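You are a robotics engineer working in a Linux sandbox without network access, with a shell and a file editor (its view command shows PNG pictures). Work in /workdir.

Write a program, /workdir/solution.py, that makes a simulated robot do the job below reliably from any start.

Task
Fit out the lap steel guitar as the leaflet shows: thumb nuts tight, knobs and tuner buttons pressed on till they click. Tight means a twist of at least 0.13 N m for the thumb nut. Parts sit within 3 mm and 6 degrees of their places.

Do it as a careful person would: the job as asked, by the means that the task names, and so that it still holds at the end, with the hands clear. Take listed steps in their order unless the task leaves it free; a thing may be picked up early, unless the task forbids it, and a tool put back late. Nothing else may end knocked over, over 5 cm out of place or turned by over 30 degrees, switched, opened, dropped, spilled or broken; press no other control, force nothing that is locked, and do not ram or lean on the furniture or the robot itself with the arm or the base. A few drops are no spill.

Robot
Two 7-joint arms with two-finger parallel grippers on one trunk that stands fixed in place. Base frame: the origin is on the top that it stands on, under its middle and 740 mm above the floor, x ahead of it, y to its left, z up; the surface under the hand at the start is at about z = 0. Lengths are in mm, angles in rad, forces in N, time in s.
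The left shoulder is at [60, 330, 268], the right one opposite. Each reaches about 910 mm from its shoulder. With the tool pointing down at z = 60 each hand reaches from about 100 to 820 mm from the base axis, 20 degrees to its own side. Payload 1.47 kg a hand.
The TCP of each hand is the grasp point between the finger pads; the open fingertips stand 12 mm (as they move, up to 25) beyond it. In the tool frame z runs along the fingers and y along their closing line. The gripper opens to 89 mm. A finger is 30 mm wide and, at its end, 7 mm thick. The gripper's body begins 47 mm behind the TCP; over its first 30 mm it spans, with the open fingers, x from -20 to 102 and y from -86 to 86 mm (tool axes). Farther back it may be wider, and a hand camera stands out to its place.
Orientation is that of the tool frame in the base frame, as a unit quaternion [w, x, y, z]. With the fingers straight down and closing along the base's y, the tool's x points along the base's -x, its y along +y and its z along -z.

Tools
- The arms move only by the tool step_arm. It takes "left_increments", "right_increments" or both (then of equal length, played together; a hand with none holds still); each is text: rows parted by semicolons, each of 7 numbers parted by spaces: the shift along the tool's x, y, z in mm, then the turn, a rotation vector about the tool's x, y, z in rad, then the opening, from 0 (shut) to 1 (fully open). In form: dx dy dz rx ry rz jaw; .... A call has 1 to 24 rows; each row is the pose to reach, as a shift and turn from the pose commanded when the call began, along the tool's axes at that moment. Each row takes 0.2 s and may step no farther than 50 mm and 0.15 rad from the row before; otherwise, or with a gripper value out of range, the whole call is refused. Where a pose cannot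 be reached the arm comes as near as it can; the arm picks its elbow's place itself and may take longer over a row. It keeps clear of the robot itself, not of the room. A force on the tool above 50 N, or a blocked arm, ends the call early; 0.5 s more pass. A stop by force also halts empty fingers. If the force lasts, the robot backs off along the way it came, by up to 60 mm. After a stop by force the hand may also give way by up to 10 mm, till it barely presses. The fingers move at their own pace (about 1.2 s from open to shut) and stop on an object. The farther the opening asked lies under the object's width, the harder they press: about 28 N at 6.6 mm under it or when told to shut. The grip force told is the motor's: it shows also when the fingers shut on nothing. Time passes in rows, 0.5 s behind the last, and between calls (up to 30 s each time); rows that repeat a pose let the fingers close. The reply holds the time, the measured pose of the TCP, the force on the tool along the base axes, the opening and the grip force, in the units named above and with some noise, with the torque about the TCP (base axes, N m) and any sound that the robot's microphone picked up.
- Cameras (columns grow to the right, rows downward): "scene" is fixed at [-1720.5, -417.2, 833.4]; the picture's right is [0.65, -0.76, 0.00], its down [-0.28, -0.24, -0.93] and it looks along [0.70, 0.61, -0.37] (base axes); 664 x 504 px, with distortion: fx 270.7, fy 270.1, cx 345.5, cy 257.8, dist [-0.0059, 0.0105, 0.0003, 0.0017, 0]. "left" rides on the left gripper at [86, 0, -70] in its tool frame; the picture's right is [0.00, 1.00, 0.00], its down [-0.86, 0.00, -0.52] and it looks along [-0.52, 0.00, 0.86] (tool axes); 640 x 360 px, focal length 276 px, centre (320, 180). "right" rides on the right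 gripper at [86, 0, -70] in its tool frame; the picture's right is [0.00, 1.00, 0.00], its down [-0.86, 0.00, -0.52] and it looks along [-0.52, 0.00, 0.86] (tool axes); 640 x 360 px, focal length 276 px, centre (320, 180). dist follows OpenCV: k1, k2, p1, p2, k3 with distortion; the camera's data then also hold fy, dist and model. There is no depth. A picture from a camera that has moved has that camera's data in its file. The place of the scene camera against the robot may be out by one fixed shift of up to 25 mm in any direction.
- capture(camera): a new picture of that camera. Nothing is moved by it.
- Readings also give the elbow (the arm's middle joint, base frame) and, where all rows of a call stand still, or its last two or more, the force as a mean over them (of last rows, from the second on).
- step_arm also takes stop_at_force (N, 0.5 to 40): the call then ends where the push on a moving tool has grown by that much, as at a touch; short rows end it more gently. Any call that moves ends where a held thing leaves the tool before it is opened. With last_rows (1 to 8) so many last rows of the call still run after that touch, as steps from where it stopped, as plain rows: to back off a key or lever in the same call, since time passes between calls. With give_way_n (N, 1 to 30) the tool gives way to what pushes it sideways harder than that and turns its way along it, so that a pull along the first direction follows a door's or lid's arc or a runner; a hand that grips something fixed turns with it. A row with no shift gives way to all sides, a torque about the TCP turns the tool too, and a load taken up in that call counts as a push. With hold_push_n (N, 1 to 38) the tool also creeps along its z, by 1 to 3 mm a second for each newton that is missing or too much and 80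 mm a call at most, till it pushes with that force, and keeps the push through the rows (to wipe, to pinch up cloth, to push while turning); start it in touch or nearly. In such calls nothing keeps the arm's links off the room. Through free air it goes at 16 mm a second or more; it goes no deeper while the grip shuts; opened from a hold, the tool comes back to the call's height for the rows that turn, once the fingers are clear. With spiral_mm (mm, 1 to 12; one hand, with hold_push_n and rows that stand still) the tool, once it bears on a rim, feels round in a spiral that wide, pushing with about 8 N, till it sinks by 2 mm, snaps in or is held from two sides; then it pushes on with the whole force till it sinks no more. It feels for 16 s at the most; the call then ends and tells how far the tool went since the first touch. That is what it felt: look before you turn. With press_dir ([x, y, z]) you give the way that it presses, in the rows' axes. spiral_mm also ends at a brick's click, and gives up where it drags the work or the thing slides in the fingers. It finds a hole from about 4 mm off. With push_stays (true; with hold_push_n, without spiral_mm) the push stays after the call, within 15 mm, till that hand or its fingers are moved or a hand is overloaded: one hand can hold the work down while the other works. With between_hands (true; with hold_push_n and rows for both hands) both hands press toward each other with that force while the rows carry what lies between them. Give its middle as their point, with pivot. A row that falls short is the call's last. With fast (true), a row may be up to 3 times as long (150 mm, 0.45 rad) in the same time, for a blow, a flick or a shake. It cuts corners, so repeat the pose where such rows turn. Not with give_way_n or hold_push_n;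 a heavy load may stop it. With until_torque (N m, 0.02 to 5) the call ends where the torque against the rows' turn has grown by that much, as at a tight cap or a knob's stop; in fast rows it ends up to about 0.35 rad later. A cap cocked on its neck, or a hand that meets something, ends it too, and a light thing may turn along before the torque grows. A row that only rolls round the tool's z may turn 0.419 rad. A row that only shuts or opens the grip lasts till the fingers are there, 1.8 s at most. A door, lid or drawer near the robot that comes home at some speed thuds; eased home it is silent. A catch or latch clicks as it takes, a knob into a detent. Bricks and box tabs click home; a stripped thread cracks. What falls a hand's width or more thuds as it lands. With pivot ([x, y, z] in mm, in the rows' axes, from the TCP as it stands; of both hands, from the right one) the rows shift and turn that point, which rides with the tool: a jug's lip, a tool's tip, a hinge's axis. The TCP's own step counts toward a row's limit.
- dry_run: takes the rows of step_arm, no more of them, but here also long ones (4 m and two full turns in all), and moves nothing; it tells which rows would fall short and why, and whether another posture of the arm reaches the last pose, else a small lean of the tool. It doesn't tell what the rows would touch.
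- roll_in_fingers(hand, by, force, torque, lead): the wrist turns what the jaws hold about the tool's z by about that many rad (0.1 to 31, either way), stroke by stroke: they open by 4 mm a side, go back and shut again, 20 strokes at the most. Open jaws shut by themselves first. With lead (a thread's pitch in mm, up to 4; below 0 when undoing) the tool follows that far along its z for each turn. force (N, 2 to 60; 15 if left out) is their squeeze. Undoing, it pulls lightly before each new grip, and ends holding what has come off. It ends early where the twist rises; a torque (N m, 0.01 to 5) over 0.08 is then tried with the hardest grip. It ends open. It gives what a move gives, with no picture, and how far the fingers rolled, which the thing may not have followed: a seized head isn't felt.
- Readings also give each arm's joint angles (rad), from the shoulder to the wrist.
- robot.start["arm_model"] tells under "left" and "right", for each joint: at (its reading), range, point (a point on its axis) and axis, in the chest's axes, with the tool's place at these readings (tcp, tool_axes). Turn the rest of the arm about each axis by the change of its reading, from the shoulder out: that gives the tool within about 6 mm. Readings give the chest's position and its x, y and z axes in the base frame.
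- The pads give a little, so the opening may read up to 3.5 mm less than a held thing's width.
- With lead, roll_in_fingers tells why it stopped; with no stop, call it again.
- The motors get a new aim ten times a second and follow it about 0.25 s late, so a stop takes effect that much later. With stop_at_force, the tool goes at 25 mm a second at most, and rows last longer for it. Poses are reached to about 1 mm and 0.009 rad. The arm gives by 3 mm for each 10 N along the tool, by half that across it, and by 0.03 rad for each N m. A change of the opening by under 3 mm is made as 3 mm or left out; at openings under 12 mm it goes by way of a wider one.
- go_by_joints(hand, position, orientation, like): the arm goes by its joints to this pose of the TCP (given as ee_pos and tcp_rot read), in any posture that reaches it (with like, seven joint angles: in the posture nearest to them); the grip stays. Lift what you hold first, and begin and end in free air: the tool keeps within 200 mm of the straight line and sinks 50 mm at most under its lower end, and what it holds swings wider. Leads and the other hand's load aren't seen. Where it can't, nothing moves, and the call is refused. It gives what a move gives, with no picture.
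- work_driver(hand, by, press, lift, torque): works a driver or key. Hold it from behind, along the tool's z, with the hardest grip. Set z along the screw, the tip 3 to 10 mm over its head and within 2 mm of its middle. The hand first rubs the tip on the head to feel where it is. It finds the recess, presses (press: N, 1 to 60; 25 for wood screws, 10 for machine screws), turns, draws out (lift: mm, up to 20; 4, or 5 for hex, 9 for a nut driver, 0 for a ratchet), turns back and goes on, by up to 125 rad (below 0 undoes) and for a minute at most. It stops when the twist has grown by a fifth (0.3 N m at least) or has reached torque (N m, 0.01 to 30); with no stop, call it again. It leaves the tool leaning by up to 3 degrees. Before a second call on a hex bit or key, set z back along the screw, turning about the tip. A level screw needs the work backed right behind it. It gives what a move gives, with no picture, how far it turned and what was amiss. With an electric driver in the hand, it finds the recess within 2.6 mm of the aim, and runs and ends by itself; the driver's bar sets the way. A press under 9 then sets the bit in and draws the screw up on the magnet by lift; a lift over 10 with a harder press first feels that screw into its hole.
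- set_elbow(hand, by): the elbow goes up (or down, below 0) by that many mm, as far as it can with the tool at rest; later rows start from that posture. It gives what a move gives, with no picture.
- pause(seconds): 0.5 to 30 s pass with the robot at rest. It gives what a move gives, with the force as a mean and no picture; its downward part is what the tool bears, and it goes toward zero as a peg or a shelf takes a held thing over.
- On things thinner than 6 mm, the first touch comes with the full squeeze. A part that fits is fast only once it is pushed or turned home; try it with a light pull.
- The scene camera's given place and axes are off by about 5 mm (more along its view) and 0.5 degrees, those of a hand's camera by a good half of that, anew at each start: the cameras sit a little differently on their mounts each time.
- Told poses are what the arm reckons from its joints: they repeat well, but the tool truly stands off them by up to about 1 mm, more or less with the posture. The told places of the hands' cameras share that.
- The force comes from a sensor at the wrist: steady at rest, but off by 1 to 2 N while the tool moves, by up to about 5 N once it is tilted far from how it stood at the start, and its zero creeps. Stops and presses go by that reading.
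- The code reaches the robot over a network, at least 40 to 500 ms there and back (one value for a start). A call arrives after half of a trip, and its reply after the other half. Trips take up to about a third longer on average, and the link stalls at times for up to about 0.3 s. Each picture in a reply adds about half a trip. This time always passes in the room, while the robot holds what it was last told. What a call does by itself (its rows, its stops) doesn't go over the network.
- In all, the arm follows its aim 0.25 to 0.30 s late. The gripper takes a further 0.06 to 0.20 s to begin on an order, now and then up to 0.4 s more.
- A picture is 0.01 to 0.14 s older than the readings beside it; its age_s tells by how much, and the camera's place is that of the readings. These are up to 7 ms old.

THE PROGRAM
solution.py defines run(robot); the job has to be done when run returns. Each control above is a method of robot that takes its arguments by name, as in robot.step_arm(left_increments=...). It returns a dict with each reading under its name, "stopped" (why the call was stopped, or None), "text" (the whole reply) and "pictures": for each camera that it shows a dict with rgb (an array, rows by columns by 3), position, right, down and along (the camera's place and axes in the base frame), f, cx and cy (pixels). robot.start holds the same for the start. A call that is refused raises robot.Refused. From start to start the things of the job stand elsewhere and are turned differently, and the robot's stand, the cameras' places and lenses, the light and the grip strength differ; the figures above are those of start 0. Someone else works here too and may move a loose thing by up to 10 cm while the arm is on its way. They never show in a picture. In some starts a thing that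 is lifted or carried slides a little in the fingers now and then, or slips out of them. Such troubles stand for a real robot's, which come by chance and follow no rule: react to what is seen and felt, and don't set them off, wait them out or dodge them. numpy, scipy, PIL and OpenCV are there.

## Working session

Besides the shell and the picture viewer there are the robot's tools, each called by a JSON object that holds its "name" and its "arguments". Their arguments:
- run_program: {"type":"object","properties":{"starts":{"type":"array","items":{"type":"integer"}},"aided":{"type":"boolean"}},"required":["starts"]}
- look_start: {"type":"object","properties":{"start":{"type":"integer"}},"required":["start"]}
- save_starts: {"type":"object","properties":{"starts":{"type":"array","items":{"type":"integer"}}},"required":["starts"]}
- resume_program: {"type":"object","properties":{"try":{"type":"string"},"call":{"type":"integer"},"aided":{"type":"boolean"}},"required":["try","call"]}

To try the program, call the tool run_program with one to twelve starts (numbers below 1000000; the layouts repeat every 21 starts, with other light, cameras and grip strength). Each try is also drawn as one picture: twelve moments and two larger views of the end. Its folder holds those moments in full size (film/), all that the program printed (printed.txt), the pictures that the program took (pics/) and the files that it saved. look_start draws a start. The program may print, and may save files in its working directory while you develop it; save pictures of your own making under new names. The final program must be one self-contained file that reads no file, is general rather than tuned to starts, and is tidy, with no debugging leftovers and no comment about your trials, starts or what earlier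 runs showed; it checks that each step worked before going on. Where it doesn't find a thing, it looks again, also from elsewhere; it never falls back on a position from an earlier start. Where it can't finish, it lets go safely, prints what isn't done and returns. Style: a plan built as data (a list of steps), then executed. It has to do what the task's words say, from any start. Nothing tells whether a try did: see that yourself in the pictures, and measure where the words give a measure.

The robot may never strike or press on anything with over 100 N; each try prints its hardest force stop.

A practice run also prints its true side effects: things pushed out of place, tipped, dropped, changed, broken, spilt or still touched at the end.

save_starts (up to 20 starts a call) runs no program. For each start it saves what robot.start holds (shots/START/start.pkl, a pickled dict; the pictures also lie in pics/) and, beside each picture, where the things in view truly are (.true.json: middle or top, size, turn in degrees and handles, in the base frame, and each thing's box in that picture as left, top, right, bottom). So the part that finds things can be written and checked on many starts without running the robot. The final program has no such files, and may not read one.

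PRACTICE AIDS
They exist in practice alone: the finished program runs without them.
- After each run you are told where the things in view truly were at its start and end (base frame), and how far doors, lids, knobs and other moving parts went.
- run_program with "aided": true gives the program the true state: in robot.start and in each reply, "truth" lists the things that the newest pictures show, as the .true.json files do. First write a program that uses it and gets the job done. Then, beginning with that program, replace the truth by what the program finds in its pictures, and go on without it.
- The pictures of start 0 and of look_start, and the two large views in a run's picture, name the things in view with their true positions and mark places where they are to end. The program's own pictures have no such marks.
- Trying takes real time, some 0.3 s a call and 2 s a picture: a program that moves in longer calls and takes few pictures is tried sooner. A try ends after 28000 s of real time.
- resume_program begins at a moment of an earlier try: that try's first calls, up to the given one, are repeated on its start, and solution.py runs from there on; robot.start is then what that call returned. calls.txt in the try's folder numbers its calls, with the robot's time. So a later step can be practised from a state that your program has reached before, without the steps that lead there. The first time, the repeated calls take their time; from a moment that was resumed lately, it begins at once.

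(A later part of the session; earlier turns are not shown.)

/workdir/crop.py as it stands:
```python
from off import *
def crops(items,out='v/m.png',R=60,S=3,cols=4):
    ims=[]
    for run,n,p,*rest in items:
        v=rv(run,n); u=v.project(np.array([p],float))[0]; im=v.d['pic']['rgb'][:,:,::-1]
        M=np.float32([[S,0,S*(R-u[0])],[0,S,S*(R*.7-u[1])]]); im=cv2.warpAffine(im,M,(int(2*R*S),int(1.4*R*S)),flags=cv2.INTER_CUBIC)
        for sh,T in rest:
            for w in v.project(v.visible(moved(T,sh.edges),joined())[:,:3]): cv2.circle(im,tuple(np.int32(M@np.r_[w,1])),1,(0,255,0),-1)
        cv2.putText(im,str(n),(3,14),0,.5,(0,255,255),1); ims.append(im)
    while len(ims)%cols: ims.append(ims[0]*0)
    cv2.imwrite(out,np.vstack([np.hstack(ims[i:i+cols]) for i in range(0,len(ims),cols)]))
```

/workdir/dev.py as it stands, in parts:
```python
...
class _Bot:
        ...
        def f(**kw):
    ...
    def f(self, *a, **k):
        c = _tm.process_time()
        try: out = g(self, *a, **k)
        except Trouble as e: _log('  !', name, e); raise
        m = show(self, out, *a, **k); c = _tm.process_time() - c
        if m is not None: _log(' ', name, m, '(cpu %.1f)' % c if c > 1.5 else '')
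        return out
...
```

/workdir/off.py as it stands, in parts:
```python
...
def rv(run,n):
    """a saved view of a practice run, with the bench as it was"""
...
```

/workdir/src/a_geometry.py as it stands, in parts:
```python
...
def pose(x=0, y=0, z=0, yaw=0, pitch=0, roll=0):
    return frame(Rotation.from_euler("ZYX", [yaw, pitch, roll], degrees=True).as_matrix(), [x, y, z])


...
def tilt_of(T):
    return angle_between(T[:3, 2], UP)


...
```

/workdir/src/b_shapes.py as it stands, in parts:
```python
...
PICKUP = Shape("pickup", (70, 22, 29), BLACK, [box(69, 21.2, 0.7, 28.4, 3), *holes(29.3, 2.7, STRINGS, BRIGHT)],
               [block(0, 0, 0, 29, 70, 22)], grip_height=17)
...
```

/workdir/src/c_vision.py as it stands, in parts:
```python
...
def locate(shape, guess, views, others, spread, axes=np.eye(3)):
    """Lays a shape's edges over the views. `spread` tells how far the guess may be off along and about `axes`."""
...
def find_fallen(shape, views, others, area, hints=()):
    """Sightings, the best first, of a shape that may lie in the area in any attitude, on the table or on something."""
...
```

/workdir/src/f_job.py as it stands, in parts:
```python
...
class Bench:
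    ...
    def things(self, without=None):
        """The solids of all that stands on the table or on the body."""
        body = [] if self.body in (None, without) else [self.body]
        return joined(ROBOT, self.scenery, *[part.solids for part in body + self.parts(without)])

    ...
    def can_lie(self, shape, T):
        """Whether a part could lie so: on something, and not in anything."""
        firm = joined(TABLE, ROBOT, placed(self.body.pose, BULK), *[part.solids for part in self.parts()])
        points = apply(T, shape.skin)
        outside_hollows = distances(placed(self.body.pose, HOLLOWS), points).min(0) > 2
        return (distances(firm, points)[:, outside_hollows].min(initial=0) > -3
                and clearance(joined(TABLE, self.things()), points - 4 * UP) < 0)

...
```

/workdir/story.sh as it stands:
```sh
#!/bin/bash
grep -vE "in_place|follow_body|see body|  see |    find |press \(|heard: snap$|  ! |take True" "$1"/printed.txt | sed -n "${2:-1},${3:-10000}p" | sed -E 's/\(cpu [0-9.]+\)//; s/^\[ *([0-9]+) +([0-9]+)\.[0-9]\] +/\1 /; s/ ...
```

```bash
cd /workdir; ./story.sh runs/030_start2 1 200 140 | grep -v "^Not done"
```

```text
21 find_body (373.6 55.5 0.0 y-0.5 t0.0) fit 0.54 share 11.93 err[1.6 0.5 0. ] tilt 0 
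34 survey body (372.2 55.0 0.0 y0 t0.0)  mounts [array([0.55, 2.28, 2.31]), array([-1.01, -1.68,  1.5 ])] 
34 choose left fretboard at (260.5 234.7 12.0 y89.9 t0.0) tool (260.5 234.7 34.4 y-90.1 t180.0) lean 0 w 58 open 74  
44 DROP fretboard share 0.36 (279.2 193.0 84.8 y90.0 t0.5)
Trouble with the fretboard at (0, 32): the part slipped out of the fingers.
52 candidates fretboard 3 views: (276.9 193.9 11.2 y89.0 t0.3) ev1.50(f0.77 s4.06 c0.57) err[ 0.9 -1.1 -0.8] tilt 0 
52 add fretboard (277.2 193.8 12.0 y89.0 t0.0) loose 
52 choose left fretboard at (277.2 193.8 12.0 y89.0 t0.0) tool (277.2 193.8 34.4 y89.0 t180.0) lean 0 w 58 open 74  
67 lower gap -0.19 at (372.2 87.5 40.0 y90.0 t0.0) off [ 0.43 -0.23] 
70 carry_out the fretboard at (0, 32) True  ======== real 120 s 
70 choose left bone nut bar at (135.3 10.6 0.0 y81.6 t0.0) tool (136.5 10.4 41.6 y-8.4 t160.0) lean 20 w 58 open 74  
80 DROP bone nut bar share 0.29 (248.5 55.6 72.0 y63.5 t5.3)
Trouble with the bone nut bar at (0, 245): the part slipped out of the fingers.
88 candidates bone nut bar 3 views: (266.2 65.7 4.9 y45.3 t94.5) ev0.77(f0.70 s2.60 c1.00) err[ 0.4 -0.4 -0. ] tilt 90 
88 add bone nut bar (266.2 65.7 4.9 y45.3 t94.5) loose 
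88 choose left bone nut bar at (266.2 65.7 4.9 y45.3 t94.5) tool (274.4 57.6 25.9 y-134.7 t180.0) lean 0 w 23 open 39 RELAY 2 
103 lower gap -0.43 at (250.0 38.5 6.0 y180.0 t94.5) off [-0.18 07] 
112 candidates bone nut bar 3 views: (249.6 38.2 3.9 y0.4 t88.3) ev0.52(f0.68 s1.86 c1.00) err[ 0.5 -0.3  0.2] tilt 90 
112 add bone nut bar (249.6 38.2 3.9 y0.4 t88.3) loose 
112 choose left bone nut bar at (249.6 38.2 3.9 y0.4 t88.3) tool (249.5 53.6 26.5 y90.4 t155.0) lean 0 w 58 open 74 RELAY 1 
Trouble with the bone nut bar at (0, 245): the fingers met something on the way down.
126 candidates bone nut bar 3 views: (249.4 38.0 3.9 y0.0 t88.5) ev0.56(f0.70 s1.86 c1.00) err[ 0.4 -0.5  0.2] tilt 90 
126 add bone nut bar (249.4 38.0 3.9 y0.0 t88.5) loose 
126 choose right bone nut bar at (249.4 38.0 3.9 y0.0 t88.5) tool (249.4 53.5 26.5 y90.0 t155.0) lean 0 w 58 open 74 RELAY 1 
Trouble with the bone nut bar at (0, 245): the fingers met something on the way down.
142 candidates bone nut bar 3 views: (249.6 38.7 3.8 y-0.2 t92.1) ev1.00(f0.80 s2.50 c1.00) err[ 0.7  0.2 -0.6] tilt 90 
142 add bone nut bar (249.6 38.7 3.8 y-0.2 t92.1) loose 
142 choose left bone nut bar at (249.6 38.7 3.8 y-0.2 t92.1) tool (249.7 66.3 25.9 y-90.2 t128.0) lean 0 w 58 open 74 RELAY 1 
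Trouble with the bone nut bar at (0, 245): the fingers met something on the way down.
151 ~ step_arm left hand out of reach, approached as far as the arm can: row 4 (row 4: the arm would meet the robot's body; short by 21.0 mm
152 ~ step_arm left hand out of reach, approached as far as the arm can: row 1 (row 1: the arm would meet the robot's body; short by 13.0 mm
153 ~ step_arm left hand out of reach, approached as far as the arm can: row 1 (row 1: the arm would meet the robot's body; short by 13.0 mm
160 candidates bone nut bar 3 views: (249.2 38.3 3.5 y-0.6 t88.1) ev0.49(f0.66 s1.86 c1.00) err[ 0.3 -0.2 -0.1] tilt 90 
160 add bone nut bar (249.2 38.3 3.5 y-0.6 t88.1) loose 
160 choose right bone nut bar at (249.2 38.3 3.5 y-0.6 t88.1) tool (249.5 65.8 25.8 y-90.6 t128.0) lean 0 w 58 open 74 RELAY 1 
Trouble with the bone nut bar at (0, 245): the fingers met something on the way down.
176 candidates bone nut bar 3 views: (249.3 38.8 4.0 y-0.1 t91.5) ev1.05(f0.82 s2.50 c1.00) err[ 0.3  0.3 -0.3] tilt 90 
176 add bone nut bar (249.3 38.8 4.0 y-0.1 t91.5) loose 
176 choose left bone nut bar at (249.3 38.8 4.0 y-0.1 t91.5) tool (249.4 58.8 27.0 y89.9 t145.0) lean 0 w 58 open 74 RELAY 1 
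Trouble with the bone nut bar at (0, 245): the fingers met something on the way down.
186 carry_out the bone nut bar at (0, 245) False  ======== real 279 s 
186 choose right pickup at (228.8 -23.7 0.0 y84.6 t0.0) tool (228.8 -23.7 42.0 y84.6 t180.0) lean 0 w 22 open 38  
190 get_ready False  shunned 0 
190 choose right pickup at (192.6 69.1 0.0 y85.7 t0.0) tool (192.6 69.1 35.4 y-4.3 t180.0) lean 0 w 70 open 86  
192 go right (192.6 69.1 89.2 y-4.3 t180.0) wanted [1.25 0.07 0.   2.41 0.   0.67 1.33] got [ 1.02  0.07  0.23  2.4  03  0.67  1.35] (193.1 
200 DROP pickup share 0.24 (261.5 15.6 77.8 y107.1 t0.7)
Trouble with the pickup at (0, -273): the part slipped out of the fingers.
208 candidates pickup 3 views: (272.3 1.3 28.4 y29.6 t178.4) ev0.73(f0.85 s1.61 c0.99) err[ 0.1 -0.1 -1.1] tilt 180 
208 add pickup (272.3 1.3 28.4 y29.6 t178.4) loose 
208 choose right pickup at (272.3 1.3 28.4 y29.6 t178.4) tool (269.0 6.5 34.4 y119.6 t145.0) lean 0 w 70 open 86 RELAY 2 
225 lower gap -0.39 at (225.3 -14.5 17.2 y1.3 t90.9) off [ 0.15 -0.34] 
234 candidates pickup 3 views: (224.6 -15.5 10.2 y179.1 t89.1) ev1.01(f0.82 s2.41 c0.99) err[-0.2 -0.  -0.5] tilt 90 
234 add pickup (224.6 -15.5 10.2 y179.1 t89.1) loose 
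234 choose right pickup at (224.6 -15.5 10.2 y179.1 t89.1) tool (224.9 0.5 24.0 y89.1 t155.0) lean 0 w 70 open 86 RELAY 1 
249 lower gap 0.13 at (250.0 22.7 5.4 y-179.9 t9.1) off [06 -0.15] 
258 candidates pickup 3 views: (249.0 22.9 -0.3 y2.1 t0.5) ev1.20(f0.81 s2.91 c0.84) err[-0.   0.  -0.8] tilt 0 
258 add pickup (249.1 23.2 0 y2.0 t0.0) loose 
258 choose right pickup at (249.1 23.2 0 y2.0 t0.0) tool (249.1 23.2 41.9 y-178.0 t180.0) lean 0 w 22 open 38  
273 lower gap 0.24 at (372.0 -218.3 25.9 y179.9 t0.0) off [ 0.52 02] 
276 carry_out the pickup at (0, -273) True  ======== real 391 s 
276 choose right control plate at (150.8 -168.0 12.0 y73.0 t0.0) tool (159.9 -138.2 37.5 y73.0 t180.0) lean 0 w 28 open 44  
286 DROP control plate share 0.34 (231.5 -148.0 95.6 y78.8 t0.5)
Trouble with the control plate at (64, -247): the part slipped out of the fingers.
294 candidates control plate 3 views: (269.5 -148.3 4.8 y94.1 t23.1) ev0.80(f0.74 s2.60 c0.40) err[ 0.3 -0.3 -0.3] tilt 159 
294 add control plate (269.5 -148.3 4.8 y94.1 t23.1) loose 
294 choose NONE 
301 drag_clear control plate (269.5 -148.3 4.8 y94.1 t23.1) 
307 candidates control plate 3 views: (356.4 -56.0 42.1 y-89.3 t0.6) ev0.17(f0.49 s1.92 c0.86) err[112.4  77.   37.1] tilt 160 
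307 add control plate (356.9 -55.1 40.0 y-89.5 t0.0) loose 
307 choose NONE 
314 drag_clear control plate (356.9 -55.1 40.0 y-89.5 t0.0) 
320 candidates control plate 3 views: (357.2 -55.5 42.0 y-90.1 t0.4) ev0.46(f0.62 s2.15 c0.78) err[113.2  77.5  37. ] tilt 160
320 add control plate (357.2 -55.5 42.0 y-90.1 t0.4) loose 
320 choose NONE 
324 drag_clear control plate (357.2 -55.5 42.0 y-90.1 t0.4) 
330 candidates control plate 3 views: (356.4 -55.7 41.7 y89.8 t0.8) ev0.41(f0.59 s2.11 c0.61) err[112.5  77.3  36.7] tilt 160
330 add control plate (356.4 -55.7 40.0 y89.9 t0.0) loose 
330 choose NONE 
334 drag_clear control plate (356.4 -55.7 40.0 y89.9 t0.0) 
340 candidates control plate 3 views: (356.0 -56.0 40.3 y-90.4 t7.8) ev0.42(f0.84 s0.95 c0.82) err[112.3  77.   35.3] tilt 160
340 add control plate (356.4 -56.0 40.0 y-90.2 t0.0) loose 
340 choose NONE 
344 drag_clear control plate (356.4 -56.0 40.0 y-90.2 t0.0) 
350 candidates control plate 3 views: (356.6 -55.8 41.3 y-90.2 t5.3) ev0.35(f0.64 s1.46 c0.87) err[112.8  77.2  36.3] tilt 160
350 add control plate (356.6 -55.8 41.3 y-90.2 t5.3) loose 
350 choose NONE 
356 drag_clear control plate (356.6 -55.8 41.3 y-90.2 t5.3) 
362 candidates control plate 3 views: (387.1 -56.7 42.3 y89.9 t0.6) ev0.37(f0.57 s2.17 c0.86) err[143.1  76.3  37.3] tilt 160
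362 add control plate (387.1 -56.7 42.3 y89.9 t0.6) loose 
362 choose NONE 
367 drag_clear control plate (387.1 -56.7 42.3 y89.9 t0.6) 
373 candidates control plate 3 views: (388.0 -56.2 41.4 y90.2 t3.6) ev0.39(f0.59 s2.03 c0.72) err[143.9  76.8  36.4] tilt 160
373 add control plate (387.4 -56.6 40.0 y90.0 t0.0) loose 
373 choose NONE 
Trouble with the control plate at (64, -247): there is no room to get at the control plate.
373 choose NONE 
Trouble with the control plate at (64, -247): there is no room to get at the control plate.
373 choose NONE 
Trouble with the control plate at (64, -247): there is no room to get at the control plate.
373 choose NONE 
Trouble with the control plate at (64, -247): there is no room to get at the control plate.
373 choose NONE 
Trouble with the control plate at (64, -247): there is no room to get at the control plate.
373 carry_out the control plate at (64, -247) False  ======== real 579 s 
373 choose right pickup surround at (236.1 -124.4 0.0 y95.8 t0.0) tool (236.1 -124.4 25.7 y95.8 t180.0) lean 0 w 42 open 58  
376 get_ready False  shunned 0 
376 choose right pickup surround at (207.6 -107.9 0.0 y94.4 t0.0) tool (207.6 -107.9 25.7 y94.4 t180.0) lean 0 w 42 open 58  
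Trouble with the pickup surround at (0, -273): the fingers met something on the way down.
389 candidates pickup surround 3 views: (207.3 -108.0 -0.1 y94.1 t0.1) ev1.43(f0.89 s2.90 c0.99) err[ 0.3 -0.  -0.6] tilt 0 
389 add pickup surround (207.4 -108.0 0 y94.1 t0.0) loose 
389 choose right pickup surround at (207.4 -108.0 0 y94.1 t0.0) tool (207.4 -108.0 25.6 y-85.9 t180.0) lean 0 w 42 open 58  
400 DROP pickup surround share 0.52 (304.3 -150.9 78.1 y141.7 t0.2)
Trouble with the pickup surround at (0, -273): the part slipped out of the fingers.
408 candidates pickup surround 3 views: (303.8 -150.9 39.7 y139.9 t0.4) ev1.48(f0.91 s2.90 c1.00)  
408 add pickup surround (304.0 -150.8 40.0 y139.9 t0.0) loose 
408 choose right pickup surround at (304.0 -150.8 40.0 y139.9 t0.0) tool (304.0 -150.8 65.6 y-40.1 t180.0) lean 0 w 42 open 58  
423 lower gap 0.19 at (372.0 -218.3 39.9 y179.9 t0.0) off [0.82 0.18] 
426 carry_out the pickup surround at (0, -273) True  ======== real 652 s 
426 choose right bridge at (230.2 -288.5 0 y81.0 t0.0) tool (230.6 -286.0 31.5 y81.0 t160.0) lean 20 w 26 open 42  
436 DROP bridge share 0.95 (372.9 -282.3 76.1 y0.0 t0.2)
Trouble with the bridge at (0, -337): the part slipped out of the fingers.
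444 candidates bridge 3 views: (372.0 -281.8 39.9 y0 t2.0) ev0.88(f0.72 s2.70 c1.00)  
444 add bridge (372.0 -281.4 40.0 y0 t0.0) FITTED 
444 carry_out the bridge at (0, -337) True  ======== real 674 s 
444 choose right thumb nut at (232.1 -219.9 0.0 y0 t0.0) tool (232.1 -219.9 32.0 y0 t180.0) lean 0 w 18 open 34  
454 DROP thumb nut share 0.10 (232.3 -220.0 76.0 y0.1 t0.3)
455 ~ step_arm heard: thud
Trouble with the thumb nut at (-30, -337): the part slipped out of the fingers.
462 candidates thumb nut 3 views: (230.7 -256.1 14.1 y-14.2 t178.8) ev1.09(f0.79 s2.79 c0.79)  
462 add thumb nut (230.7 -256.1 14.1 y-14.2 t178.8) loose 
462 choose right thumb nut at (160.2 -320.4 0.0 y0 t0.0) tool (174.0 -324.1 30.1 y-15.0 t145.0) lean 35 w 18 open 34 RELAY 1 
477 lower gap 0.39 at (300.0 -375.0 0.0 y0.0 t0.0) off [ 0.45 -0.33] 
479 choose right thumb nut at (300.5 -375.3 0.0 y-0.1 t0.0) tool (300.5 -375.3 32.0 y-15.1 t180.0) lean 0 w 18 open 34  
494 lower gap -1.91 at (341.9 -282.2 52.1 y29.9 t0.0) off [-0.5   0.06] 
496 start_thread True bottom 56.4 
499 choose right tuner button at (125.8 152.4 0 y0.0 t0.0) tool (130.3 147.8 32.1 y-45.0 t165.0) lean 15 w 16 open 32 RELAY 1 
510 DROP tuner button share 0.23 (158.5 117.3 73.2 y23.8 t3.4)
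Trouble with the tuner button at (28, 357): the part slipped out of the fingers.
518 candidates tuner button 3 views: (216.5 91.1 6.4 y91.5 t81.2) ev0.01(f0.40 s1.98 c0.98)  
524 candidates tuner button 3 views: (62.3 64.9 7.7 y70.6 t89.6) ev1.15(f0.83 s2.69 c1.00) 
532 candidates tuner button 3 views: (62.4 64.4 7.0 y71.1 t86.8) ev1.14(f0.79 s2.89 c0.99)  
532 add tuner button (62.4 64.4 7.0 y71.1 t86.8) loose 
532 choose left tuner button at (194.3 435.5 0 y0.0 t0.0) tool (198.8 440.1 32.1 y45.0 t165.0) lean 15 w 16 open 32 RELAY 1 
549 lower gap -0.46 at (200.0 150.0 0.0 y-90.0 t0.0) off [0.01 0.33] 
551 choose left tuner button at (200.0 150.3 0.0 y-89.9 t0.0) tool (200.0 150.3 33.0 y-44.9 t180.0) lean 0 w 16 open 32  
566 lower gap 0.57 at (400.2 412.4 48.8 y-30.1 t0.0) off [ 0.77 06] 
578 carry_out the tuner button at (28, 357) True  ======== real 861 s 
586 review left: ['the bone nut bar at (0, 245)', 'the control plate at (64, -247) on the body', 'the thumb nut at (-30, -337) on the body',
587 end; real 874 s
```

```bash
cd /workdir && ./story.sh runs/030_start14 1 200 140 | grep -vE "^Not done|slipped out| add "
```

```text
21 find_body (370.6 -44.5 0.0 y0.4 t0.0) fit 0.45 share 13.35 err[-1.4  0.5  0. ] tilt 0 
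34 survey body (371.7 -44.9 0.0 y0 t0.0)  mounts [array([-0.8 , -3.5 , -0.12]), array([2.03, 1.2 , 2.43])] 
34 choose left fretboard at (259.9 134.7 12.0 y90.0 t0.0) tool (259.9 134.7 34.4 y-90.0 t180.0) lean 0 w 58 open 74  
44 DROP fretboard share 0.15 (266.3 119.4 80.3 y90.0 t0.3)
52 candidates fretboard 3 views: (266.1 120.7 12.3 y89.7 t0.0) ev1.96(f0.84 s4.49 c0.66) err[ 0.1 -0.3  0.3] tilt 0 
52 choose left fretboard at (266.0 120.7 12.0 y89.6 t0.0) tool (266.0 120.7 34.4 y89.6 t180.0) lean 0 w 58 open 74  
67 lower gap 0.36 at (372.4 -12.4 40.1 y90.0 t0.0) off [03 -0.52] 
70 carry_out the fretboard at (0, 32) True  ======== real 119 s 
70 choose left bone nut bar at (153.6 -16.8 0.0 y117.0 t0.0) tool (157.4 -24.2 44.9 y-63.0 t160.0) lean 20 w 8 open 24  
80 DROP bone nut bar share 0.47 (295.3 42.7 77.6 y145.0 t0.1)
88 candidates bone nut bar 3 views: (318.1 14.6 4.5 y106.3 t90.9) ev0.78(f0.79 s2.04 c0.99) err[0.1 0.4 0.3] tilt 90 
88 choose left bone nut bar at (318.1 14.6 4.5 y106.3 t90.9) tool (299.0 9.0 27.1 y-163.7 t145.0) lean 0 w 58 open 74 RELAY 1 
100 REFUSED go_by_joints it found no way there; nothing moved
102 go left (208.1 102.5 150.2 y-22.0 t125.2) wanted [ 1.68 -0.67  0.    3.06 -1.13  1.13  2.13] got [ 1.16 -0.79  0.57  3.1  -0.82  0.82  1
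107 lower gap -0.70 at (199.8 125.0 5.2 y-90.0 t0.9) off [03 -0.63] 
117 candidates bone nut bar 3 views: (200.2 126.4 0.3 y-89.8 t0.2) ev1.22(f0.81 s2.96 c0.90) err[ 0.1  0.4 -0.2] tilt 0 
117 choose left bone nut bar at (200.1 126.4 0.0 y-89.8 t0.0) tool (200.1 126.4 41.3 y-89.8 t180.0) lean 0 w 8 open 24  
132 lower gap 0.96 at (371.9 200.2 32.0 y-0.1 t0.0) off [ 0.24 -0.39] 
135 carry_out the bone nut bar at (0, 245) True  ======== real 200 s 
135 choose right pickup at (247.2 -123.0 0.0 y106.9 t0.0) tool (247.2 -123.0 42.0 y106.9 t180.0) lean 0 w 22 open 38  
146 DROP pickup share 0.53 (334.7 -216.5 76.6 y47.4 t0.1)
154 candidates pickup 3 views: (290.5 -183.9 -0.3 y77.8 t1.5) ev0.91(f0.83 s2.14 c0.70) err[ 0.2  0.1 -0.8] tilt 0 
154 choose NONE 
158 drag_clear pickup (289.9 -183.8 0 y77.7 t0.0) 
164 candidates pickup 3 views: (261.6 -156.7 28.7 y78.0 t177.2) ev04(f0.38 s1.64 c0.70) err[ 2.3 10.2 -0.8] tilt 0 
170 candidates pickup 3 views: (384.6 -1.9 73.5 y89.7 t176.9) ev0.07(f0.55 s0.51 c0.65) err[124.5 164.3  44. ] tilt 0
176 candidates pickup 3 views:  
182 candidates pickup 3 views:  
188 candidates pickup 3 views: (259.4 -166.7 28.4 y77.9 t175.7) ev0.40(f0.65 s1.58 c0.82) err[ 0.4 -0.1 -1. ] tilt 0 
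188 choose right pickup at (259.4 -166.7 28.4 y77.9 t175.7) tool (253.3 -165.6 34.6 y167.9 t145.0) lean 0 w 70 open 86 RELAY 2 
203 lower gap -0.76 at (249.8 -110.5 17.4 y-179.3 t94.2) off [0.36 0.35] 
212 candidates pickup 3 views: (250.6 -139.4 9.9 y0.5 t88.3) ev0.78(f0.72 s2.41 c0.99) err[-0.5  0.  -0.7] tilt 90 
212 choose left pickup at (250.6 -139.4 9.9 y0.5 t88.3) tool (250.5 -123.6 24.0 y90.5 t155.0) lean 0 w 70 open 86 RELAY 1 
230 lower gap 0.52 at (177.1 25.0 5.5 y89.7 t8.3) off [0.34 0.17] 
239 candidates pickup 3 views: (177.1 25.0 0.6 y90.4 t0.4) ev1.25(f0.82 s2.94 c0.79) err[0.2 0.1 0.1] tilt 0 
239 choose right pickup at (177.1 25.3 0.0 y90.3 t0.0) tool (177.1 25.3 42.0 y90.3 t180.0) lean 0 w 22 open 38  
256 lower gap -0.29 at (371.4 -317.8 26.3 y-0.1 t0.0) off [-0.16  0.06] 
259 carry_out the pickup at (0, -273) True  ======== real 384 s 
259 choose right control plate at (111.4 -213.8 12.0 y104.8 t0.0) tool (113.5 -221.5 41.1 y104.8 t160.0) lean 20 w 28 open 44  
269 DROP control plate share 0.30 (150.3 -158.6 89.4 y61.8 t3.3)
277 candidates control plate 3 views: (160.5 -165.9 -0.3 y-131.3 t1.0) ev0.85(f0.70 s2.85 c0.98) err[-0.5  0.1 -0.3] tilt 0 
277 choose right control plate at (160.5 -165.8 0 y-131.3 t0.0) tool (167.4 -158.0 25.5 y48.7 t180.0) lean 0 w 28 open 44  
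292 lower gap -0.39 at (435.3 -292.0 40.4 y-90.1 t0.0) off [0.4  0.28] 
295 carry_out the control plate at (64, -247) True  ======== real 428 s 
295 choose right pickup surround at (229.9 -226.0 0.0 y89.4 t0.0) tool (229.9 -227.8 27.9 y89.4 t170.0) lean 10 w 42 open 51  
298 get_ready False  shunned 0 
298 choose right pickup surround at (209.7 -228.2 0.0 y104.5 t0.0) tool (213.5 -243.2 29.4 y104.5 t160.0) lean 20 w 42 open 58  
308 DROP pickup surround share 0.98 (372.5 -318.1 75.6 y-0.2 t0.2)
316 candidates pickup surround 3 views: (372.1 -318.0 40.1 y0.0 t0.6) ev0.92(f0.79 s2.35 c1.00) err[-0.9  0.  -0.4] tilt 0 
316 carry_out the pickup surround at (0, -273) True  ======== real 449 s 
316 choose right bridge at (240.1 -358.7 0.0 y109.6 t0.0) tool (239.6 -357.1 30.1 y-70.4 t170.0) lean 10 w 26 open 42  
326 DROP bridge share 0.83 (356.8 -382.3 81.2 y172.3 t0.4)
334 candidates bridge 3 views: (355.3 -366.4 40.2 y154.3 t2.6) ev0.81(f0.68 s2.86 c1.00) err[-0.5 -0.1 -0.3] tilt 0 
334 choose right bridge at (355.5 -366.0 40.0 y154.2 t0.0) tool (378.2 -376.9 67.8 y-25.8 t180.0) lean 0 w 26 open 42  
348 lower gap 0.16 at (371.6 -381.9 40.2 y179.9 t0.0) off [0.53 0.08] 
351 carry_out the bridge at (0, -337) True  ======== real 483 s 
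351 choose right thumb nut at (244.4 -433.3 0.0 y0 t0.0) tool (244.4 -433.3 32.0 y-45.0 t180.0) lean 0 w 18 open 34  
360 DROP thumb nut share 0.36 (276.1 -421.4 80.3 y9.7 t0.2)
368 candidates thumb nut 3 views: (276.1 -420.7 -0.2 y-7.6 t3.4) ev0.78(f0.69 s2.73 c0.86) err[-0.8  0.9 -0.2] tilt 0 
368 choose right thumb nut at (276.3 -421.4 0 y-7.6 t0.0) tool (276.3 -421.4 32.0 y37.4 t180.0) lean 0 w 18 open 34  
371 get_ready False  shunned 1 
371 choose right thumb nut at (276.2 -421.5 0 y-15.0 t0.0) tool (276.2 -421.5 32.0 y30.0 t180.0) lean 0 w 18 open 34  
385 lower gap -2.07 at (341.5 -381.8 52.0 y-60.1 t0.0) off [-0.27  0.21] 
387 start_thread True bottom 56.1 
390 choose right control knob at (172.1 -111.0 0.1 y0.0 t0.0) tool (172.1 -111.0 33.0 y60.0 t180.0) lean 0 w 23 open 39  
393 get_ready False  shunned 0 
393 choose right control knob at (165.6 -90.7 0.1 y0.0 t0.0) tool (165.6 -90.7 33.0 y60.0 t180.0) lean 0 w 23 open 39  
402 DROP control knob share 0.05 (164.0 -90.9 75.9 y-0.3 t0.3)
403 ~ step_arm heard: thud
410 candidates control knob 3 views: (163.0 -90.9 -0.7 y-0.7 t1.8) ev1.08(f0.76 s3.01 c0.80) err[-0.8 -0.  -0.7] tilt 0 
410 choose right control knob at (163.4 -90.9 0 y-0.7 t0.0) tool (163.4 -90.9 32.9 y179.3 t180.0) lean 0 w 23 open 39  
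426 lower gap 0.28 at (435.5 -261.5 45.1 y-150.0 t0.0) off [ 0.17 -0.32] 
440 carry_out the control knob at (64, -217) True  ======== real 595 s 
440 choose left tuner button at (197.2 -65.4 0.1 y0 t0.0) tool (197.2 -65.4 33.1 y-75.0 t180.0) lean 0 w 16 open 32  
452 DROP tuner button share 0.88 (402.6 266.7 77.5 y66.6 t0.3)
460 candidates tuner button 3 views: (394.8 250.9 50.3 y142.7 t81.5) ev0.32(f0.52 s2.81 c1.00) err[-1.5  1.4 -1.2] tilt 51 
460 choose left tuner button at (394.8 250.9 50.3 y142.7 t81.5) tool (403.2 262.0 77.9 y53.0 t155.0) lean 0 w 15 open 31 RELAY 1 
468 take False opening 31.8 
475 candidates tuner button 3 views: (395.4 250.7 50.4 y143.5 t77.0) ev0.36(f0.53 s2.81 c0.99) err[-1.1  1.2 -0.5] tilt 51
475 choose left tuner button at (395.4 250.7 50.4 y143.5 t77.0) tool (411.7 273.2 76.7 y-126.0 t128.0) lean 0 w 15 open 31 RELAY 1 
Trouble with the tuner button at (28, 357): the fingers did not close on the part.
492 candidates tuner button 3 views: (414.6 261.1 57.1 y-42.2 t104.0) ev0.41(f0.54 s2.92 c0.97) err[0.5 0.3 1.8] tilt 47 
492 choose left tuner button at (414.6 261.1 57.1 y-42.2 t104.0) tool (401.7 246.6 80.9 y-131.7 t145.0) lean 0 w 15 open 31 RELAY 1 
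Trouble with the tuner button at (28, 357): the fingers did not close on the part.
510 candidates tuner button 3 views: (411.9 277.6 47.1 y-96.6 t96.0) ev0.02(f0.41 s2.67 c0.99) err[-84.5 -36.3  38.1] tilt 86 
516 candidates tuner button 3 views: (493.4 321.0 9.9 y-44.9 t87.4) ev0.38(f0.82 s0.92 c1.00) err[-0.3 -0.7  2.3] tilt 86
524 candidates tuner button 3 views: (493.7 322.1 7.5 y-44.1 t85.8) ev1.15(f0.81 s2.81 c0.98) err[0.1 0.3 0.2] tilt 86 
524 choose left tuner button at (143.3 111.5 0.0 y0.0 t0.0) tool (143.3 111.5 33.0 y-75.0 t180.0) lean 0 w 16 open 32  
539 lower gap 0.19 at (400.5 312.3 49.2 y74.9 t0.0) off [0.58 0.01] 
553 carry_out the tuner button at (28, 357) True  ======== real 759 s 
554 go left (340.4 -30.4 237.6 y-150.0 t165.0) wanted [ 1.03 06  0.    2.09 -0.29  1.12 -1.46] got [ 0.81 05  0.21  2.09 -0.28  1.11 -1.47] 
557 review left: ['the thumb nut at (-30, -337)', 'the thumb nut at (30, -337) on the body', 'the control knob at (64, -277) on the body', '
560 end; real 767 s
```

```bash
cd /workdir && python3 - <<'E'
from crop import *
import glob
print(sorted(int(f[-7:-4]) for f in glob.glob('runs/030_start2/v[123]*.pkl')))
crops([('030_start2',n,(250,38,4)) for n in (108,110,112,115)]+[('030_start2',n,(265,-145,8)) for n in (290,292,294,305)],R=100,S=1.3,cols=4)
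for n in (294,303,305,307):
    print(n,[(t['name'],t['centre'],t['tilt']) for t in rv('030_start2',n).d['truth'] if t['name'] in('control plate','pickup surround','control knob')])
E
```

```text
[108, 110, 112, 115, 122, 124, 126, 131, 138, 140, 142, 147, 156, 158, 160, 165, 172, 174, 176, 182, 190, 193, 197, 204, 206, 208, 211, 215, 218, 230, 232, 234, 237, 241, 244, 254, 256, 258, 261, 265, 269, 276, 279, 283, 290, 292, 294, 303, 305, 307, 316, 318, 320, 326, 328, 330, 336, 338, 340, 346, 348, 350, 358, 360, 362, 369, 371, 373, 376, 378, 385, 387, 389, 392, 397]
294 [('pickup surround', [236.0, -124.0, 5.0], 0), ('control plate', [270.0, -148.0, 7.0], 159), ('control knob', [159.0, 73.0, 9.0], 0), ('control knob', [149.0, -62.0, 9.0], 0)]
303 [('pickup surround', [208.0, -108.0, 5.0], 0), ('control plate', [244.0, -133.0, 7.0], 160), ('control knob', [159.0, 73.0, 9.0], 0), ('control knob', [149.0, -62.0, 9.0], 0)]
305 [('pickup surround', [208.0, -108.0, 5.0], 0), ('control plate', [244.0, -133.0, 7.0], 160), ('control knob', [159.0, 73.0, 9.0], 0), ('control knob', [149.0, -62.0, 9.0], 0)]
307 [('pickup surround', [208.0, -108.0, 5.0], 0), ('control plate', [244.0, -133.0, 7.0], 160), ('control knob', [159.0, 73.0, 9.0], 0), ('control knob', [149.0, -62.0, 9.0], 0)]
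```

View /workdir/v/m.png

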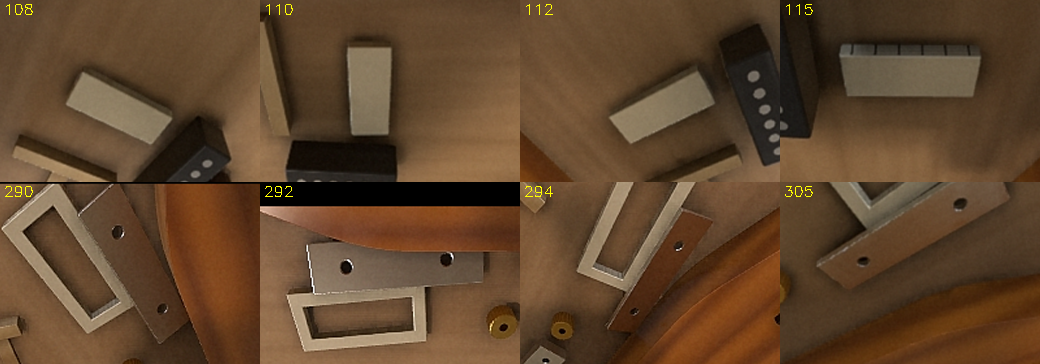

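```bash
cd /workdir && cat > t.py <<'E'
from crop import *
crops([('030_start14',n,(259,-167,15)) for n in (160,162,164,184,186,188)],R=80,S=2,cols=3)
for ns in ((160,162,164),(184,186,188)):
    V=[rv('030_start14',n) for n in ns]; b=V[0].b
    for T in (pose(259.2,-166.6,0,78),pose(259.2,-166.6,29,78,0,180)):
        s=locate(PICKUP,T,V,b.things(),[1,1,1,3,3,2]); print('%.2f %.2f %.2f ev %.2f'%(s.fit,s.share,s.colour,s.evidence),s.pose[:3,3],b.can_lie(PICKUP,s.pose))
    print([(p.shape.name,p.pose[:3,3].round()) for p in b.loose[:3]],[(t['name'],t['centre']) for t in V[-1].d['truth'] if 'pickup' in t['name']])
    for s in find_fallen(PICKUP,V,b.things(),(200,-270,375,-100),[pose(290,-184,0,78)])[:5]: print('   %.2f %.2f %.2f ev %.2f'%(s.fit,s.share,s.colour,s.evidence),s.pose[:3,3],tilt_of(s.pose),b.can_lie(PICKUP,s.pose))
E
python3 t.py
```

```text
0.72 2.97 0.67 ev 0.95 [ 260.5  -166.91   -0.05] False
0.64 1.64 0.78 ev 0.39 [ 259.61 -166.34   28.74] False
[('pickup surround', array([ 230., -226.,    0.])), ('bridge', array([ 240., -359.,    0.])), ('control plate', array([ 111., -214.,   12.]))] [('pickup', [260.0, -167.0, 15.0]), ('pickup surround', [210.0, -228.0, 5.0])]
   0.72 2.97 0.68 ev 0.96 [ 260.67 -166.96   -0.04] 1.8756663148951065 False
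   0.72 2.97 0.68 ev 0.96 [ 260.65 -166.96   -0.05] 1.840654743060552 False
   0.72 2.97 0.68 ev 0.96 [ 260.67 -166.96   -0.04] 1.8789161521623017 False
   0.72 2.97 0.68 ev 0.96 [ 260.67 -166.96   -0.04] 1.8789161521623017 False
   0.72 2.96 0.67 ev 0.96 [ 260.49 -166.95   -0.06] 1.4992742418749505 False
0.72 2.91 0.75 ev 0.94 [ 260.38 -167.14   -0.21] False
0.65 1.57 0.82 ev 0.39 [ 259.46 -166.71   28.49] False
[('pickup surround', array([ 230., -226.,    0.])), ('bridge', array([ 240., -359.,    0.])), ('control plate', array([ 111., -214.,   12.]))] [('pickup', [260.0, -167.0, 15.0]), ('pickup surround', [210.0, -228.0, 5.0])]
   0.73 2.91 0.75 ev 0.96 [ 261.59 -167.36   -0.1 ] 3.9041383025576732 False
   0.73 2.91 0.75 ev 0.96 [ 261.59 -167.36   -0.1 ] 3.9041383025576732 False
   0.73 2.91 0.74 ev 0.96 [ 261.03 -167.28   -0.16] 2.826206581963899 False
   0.73 2.91 0.75 ev 0.95 [ 260.62 -167.22   -0.21] 2.054182919618345 False
   0.73 2.91 0.75 ev 0.95 [ 260.62 -167.22   -0.21] 2.054182919618345 False
```

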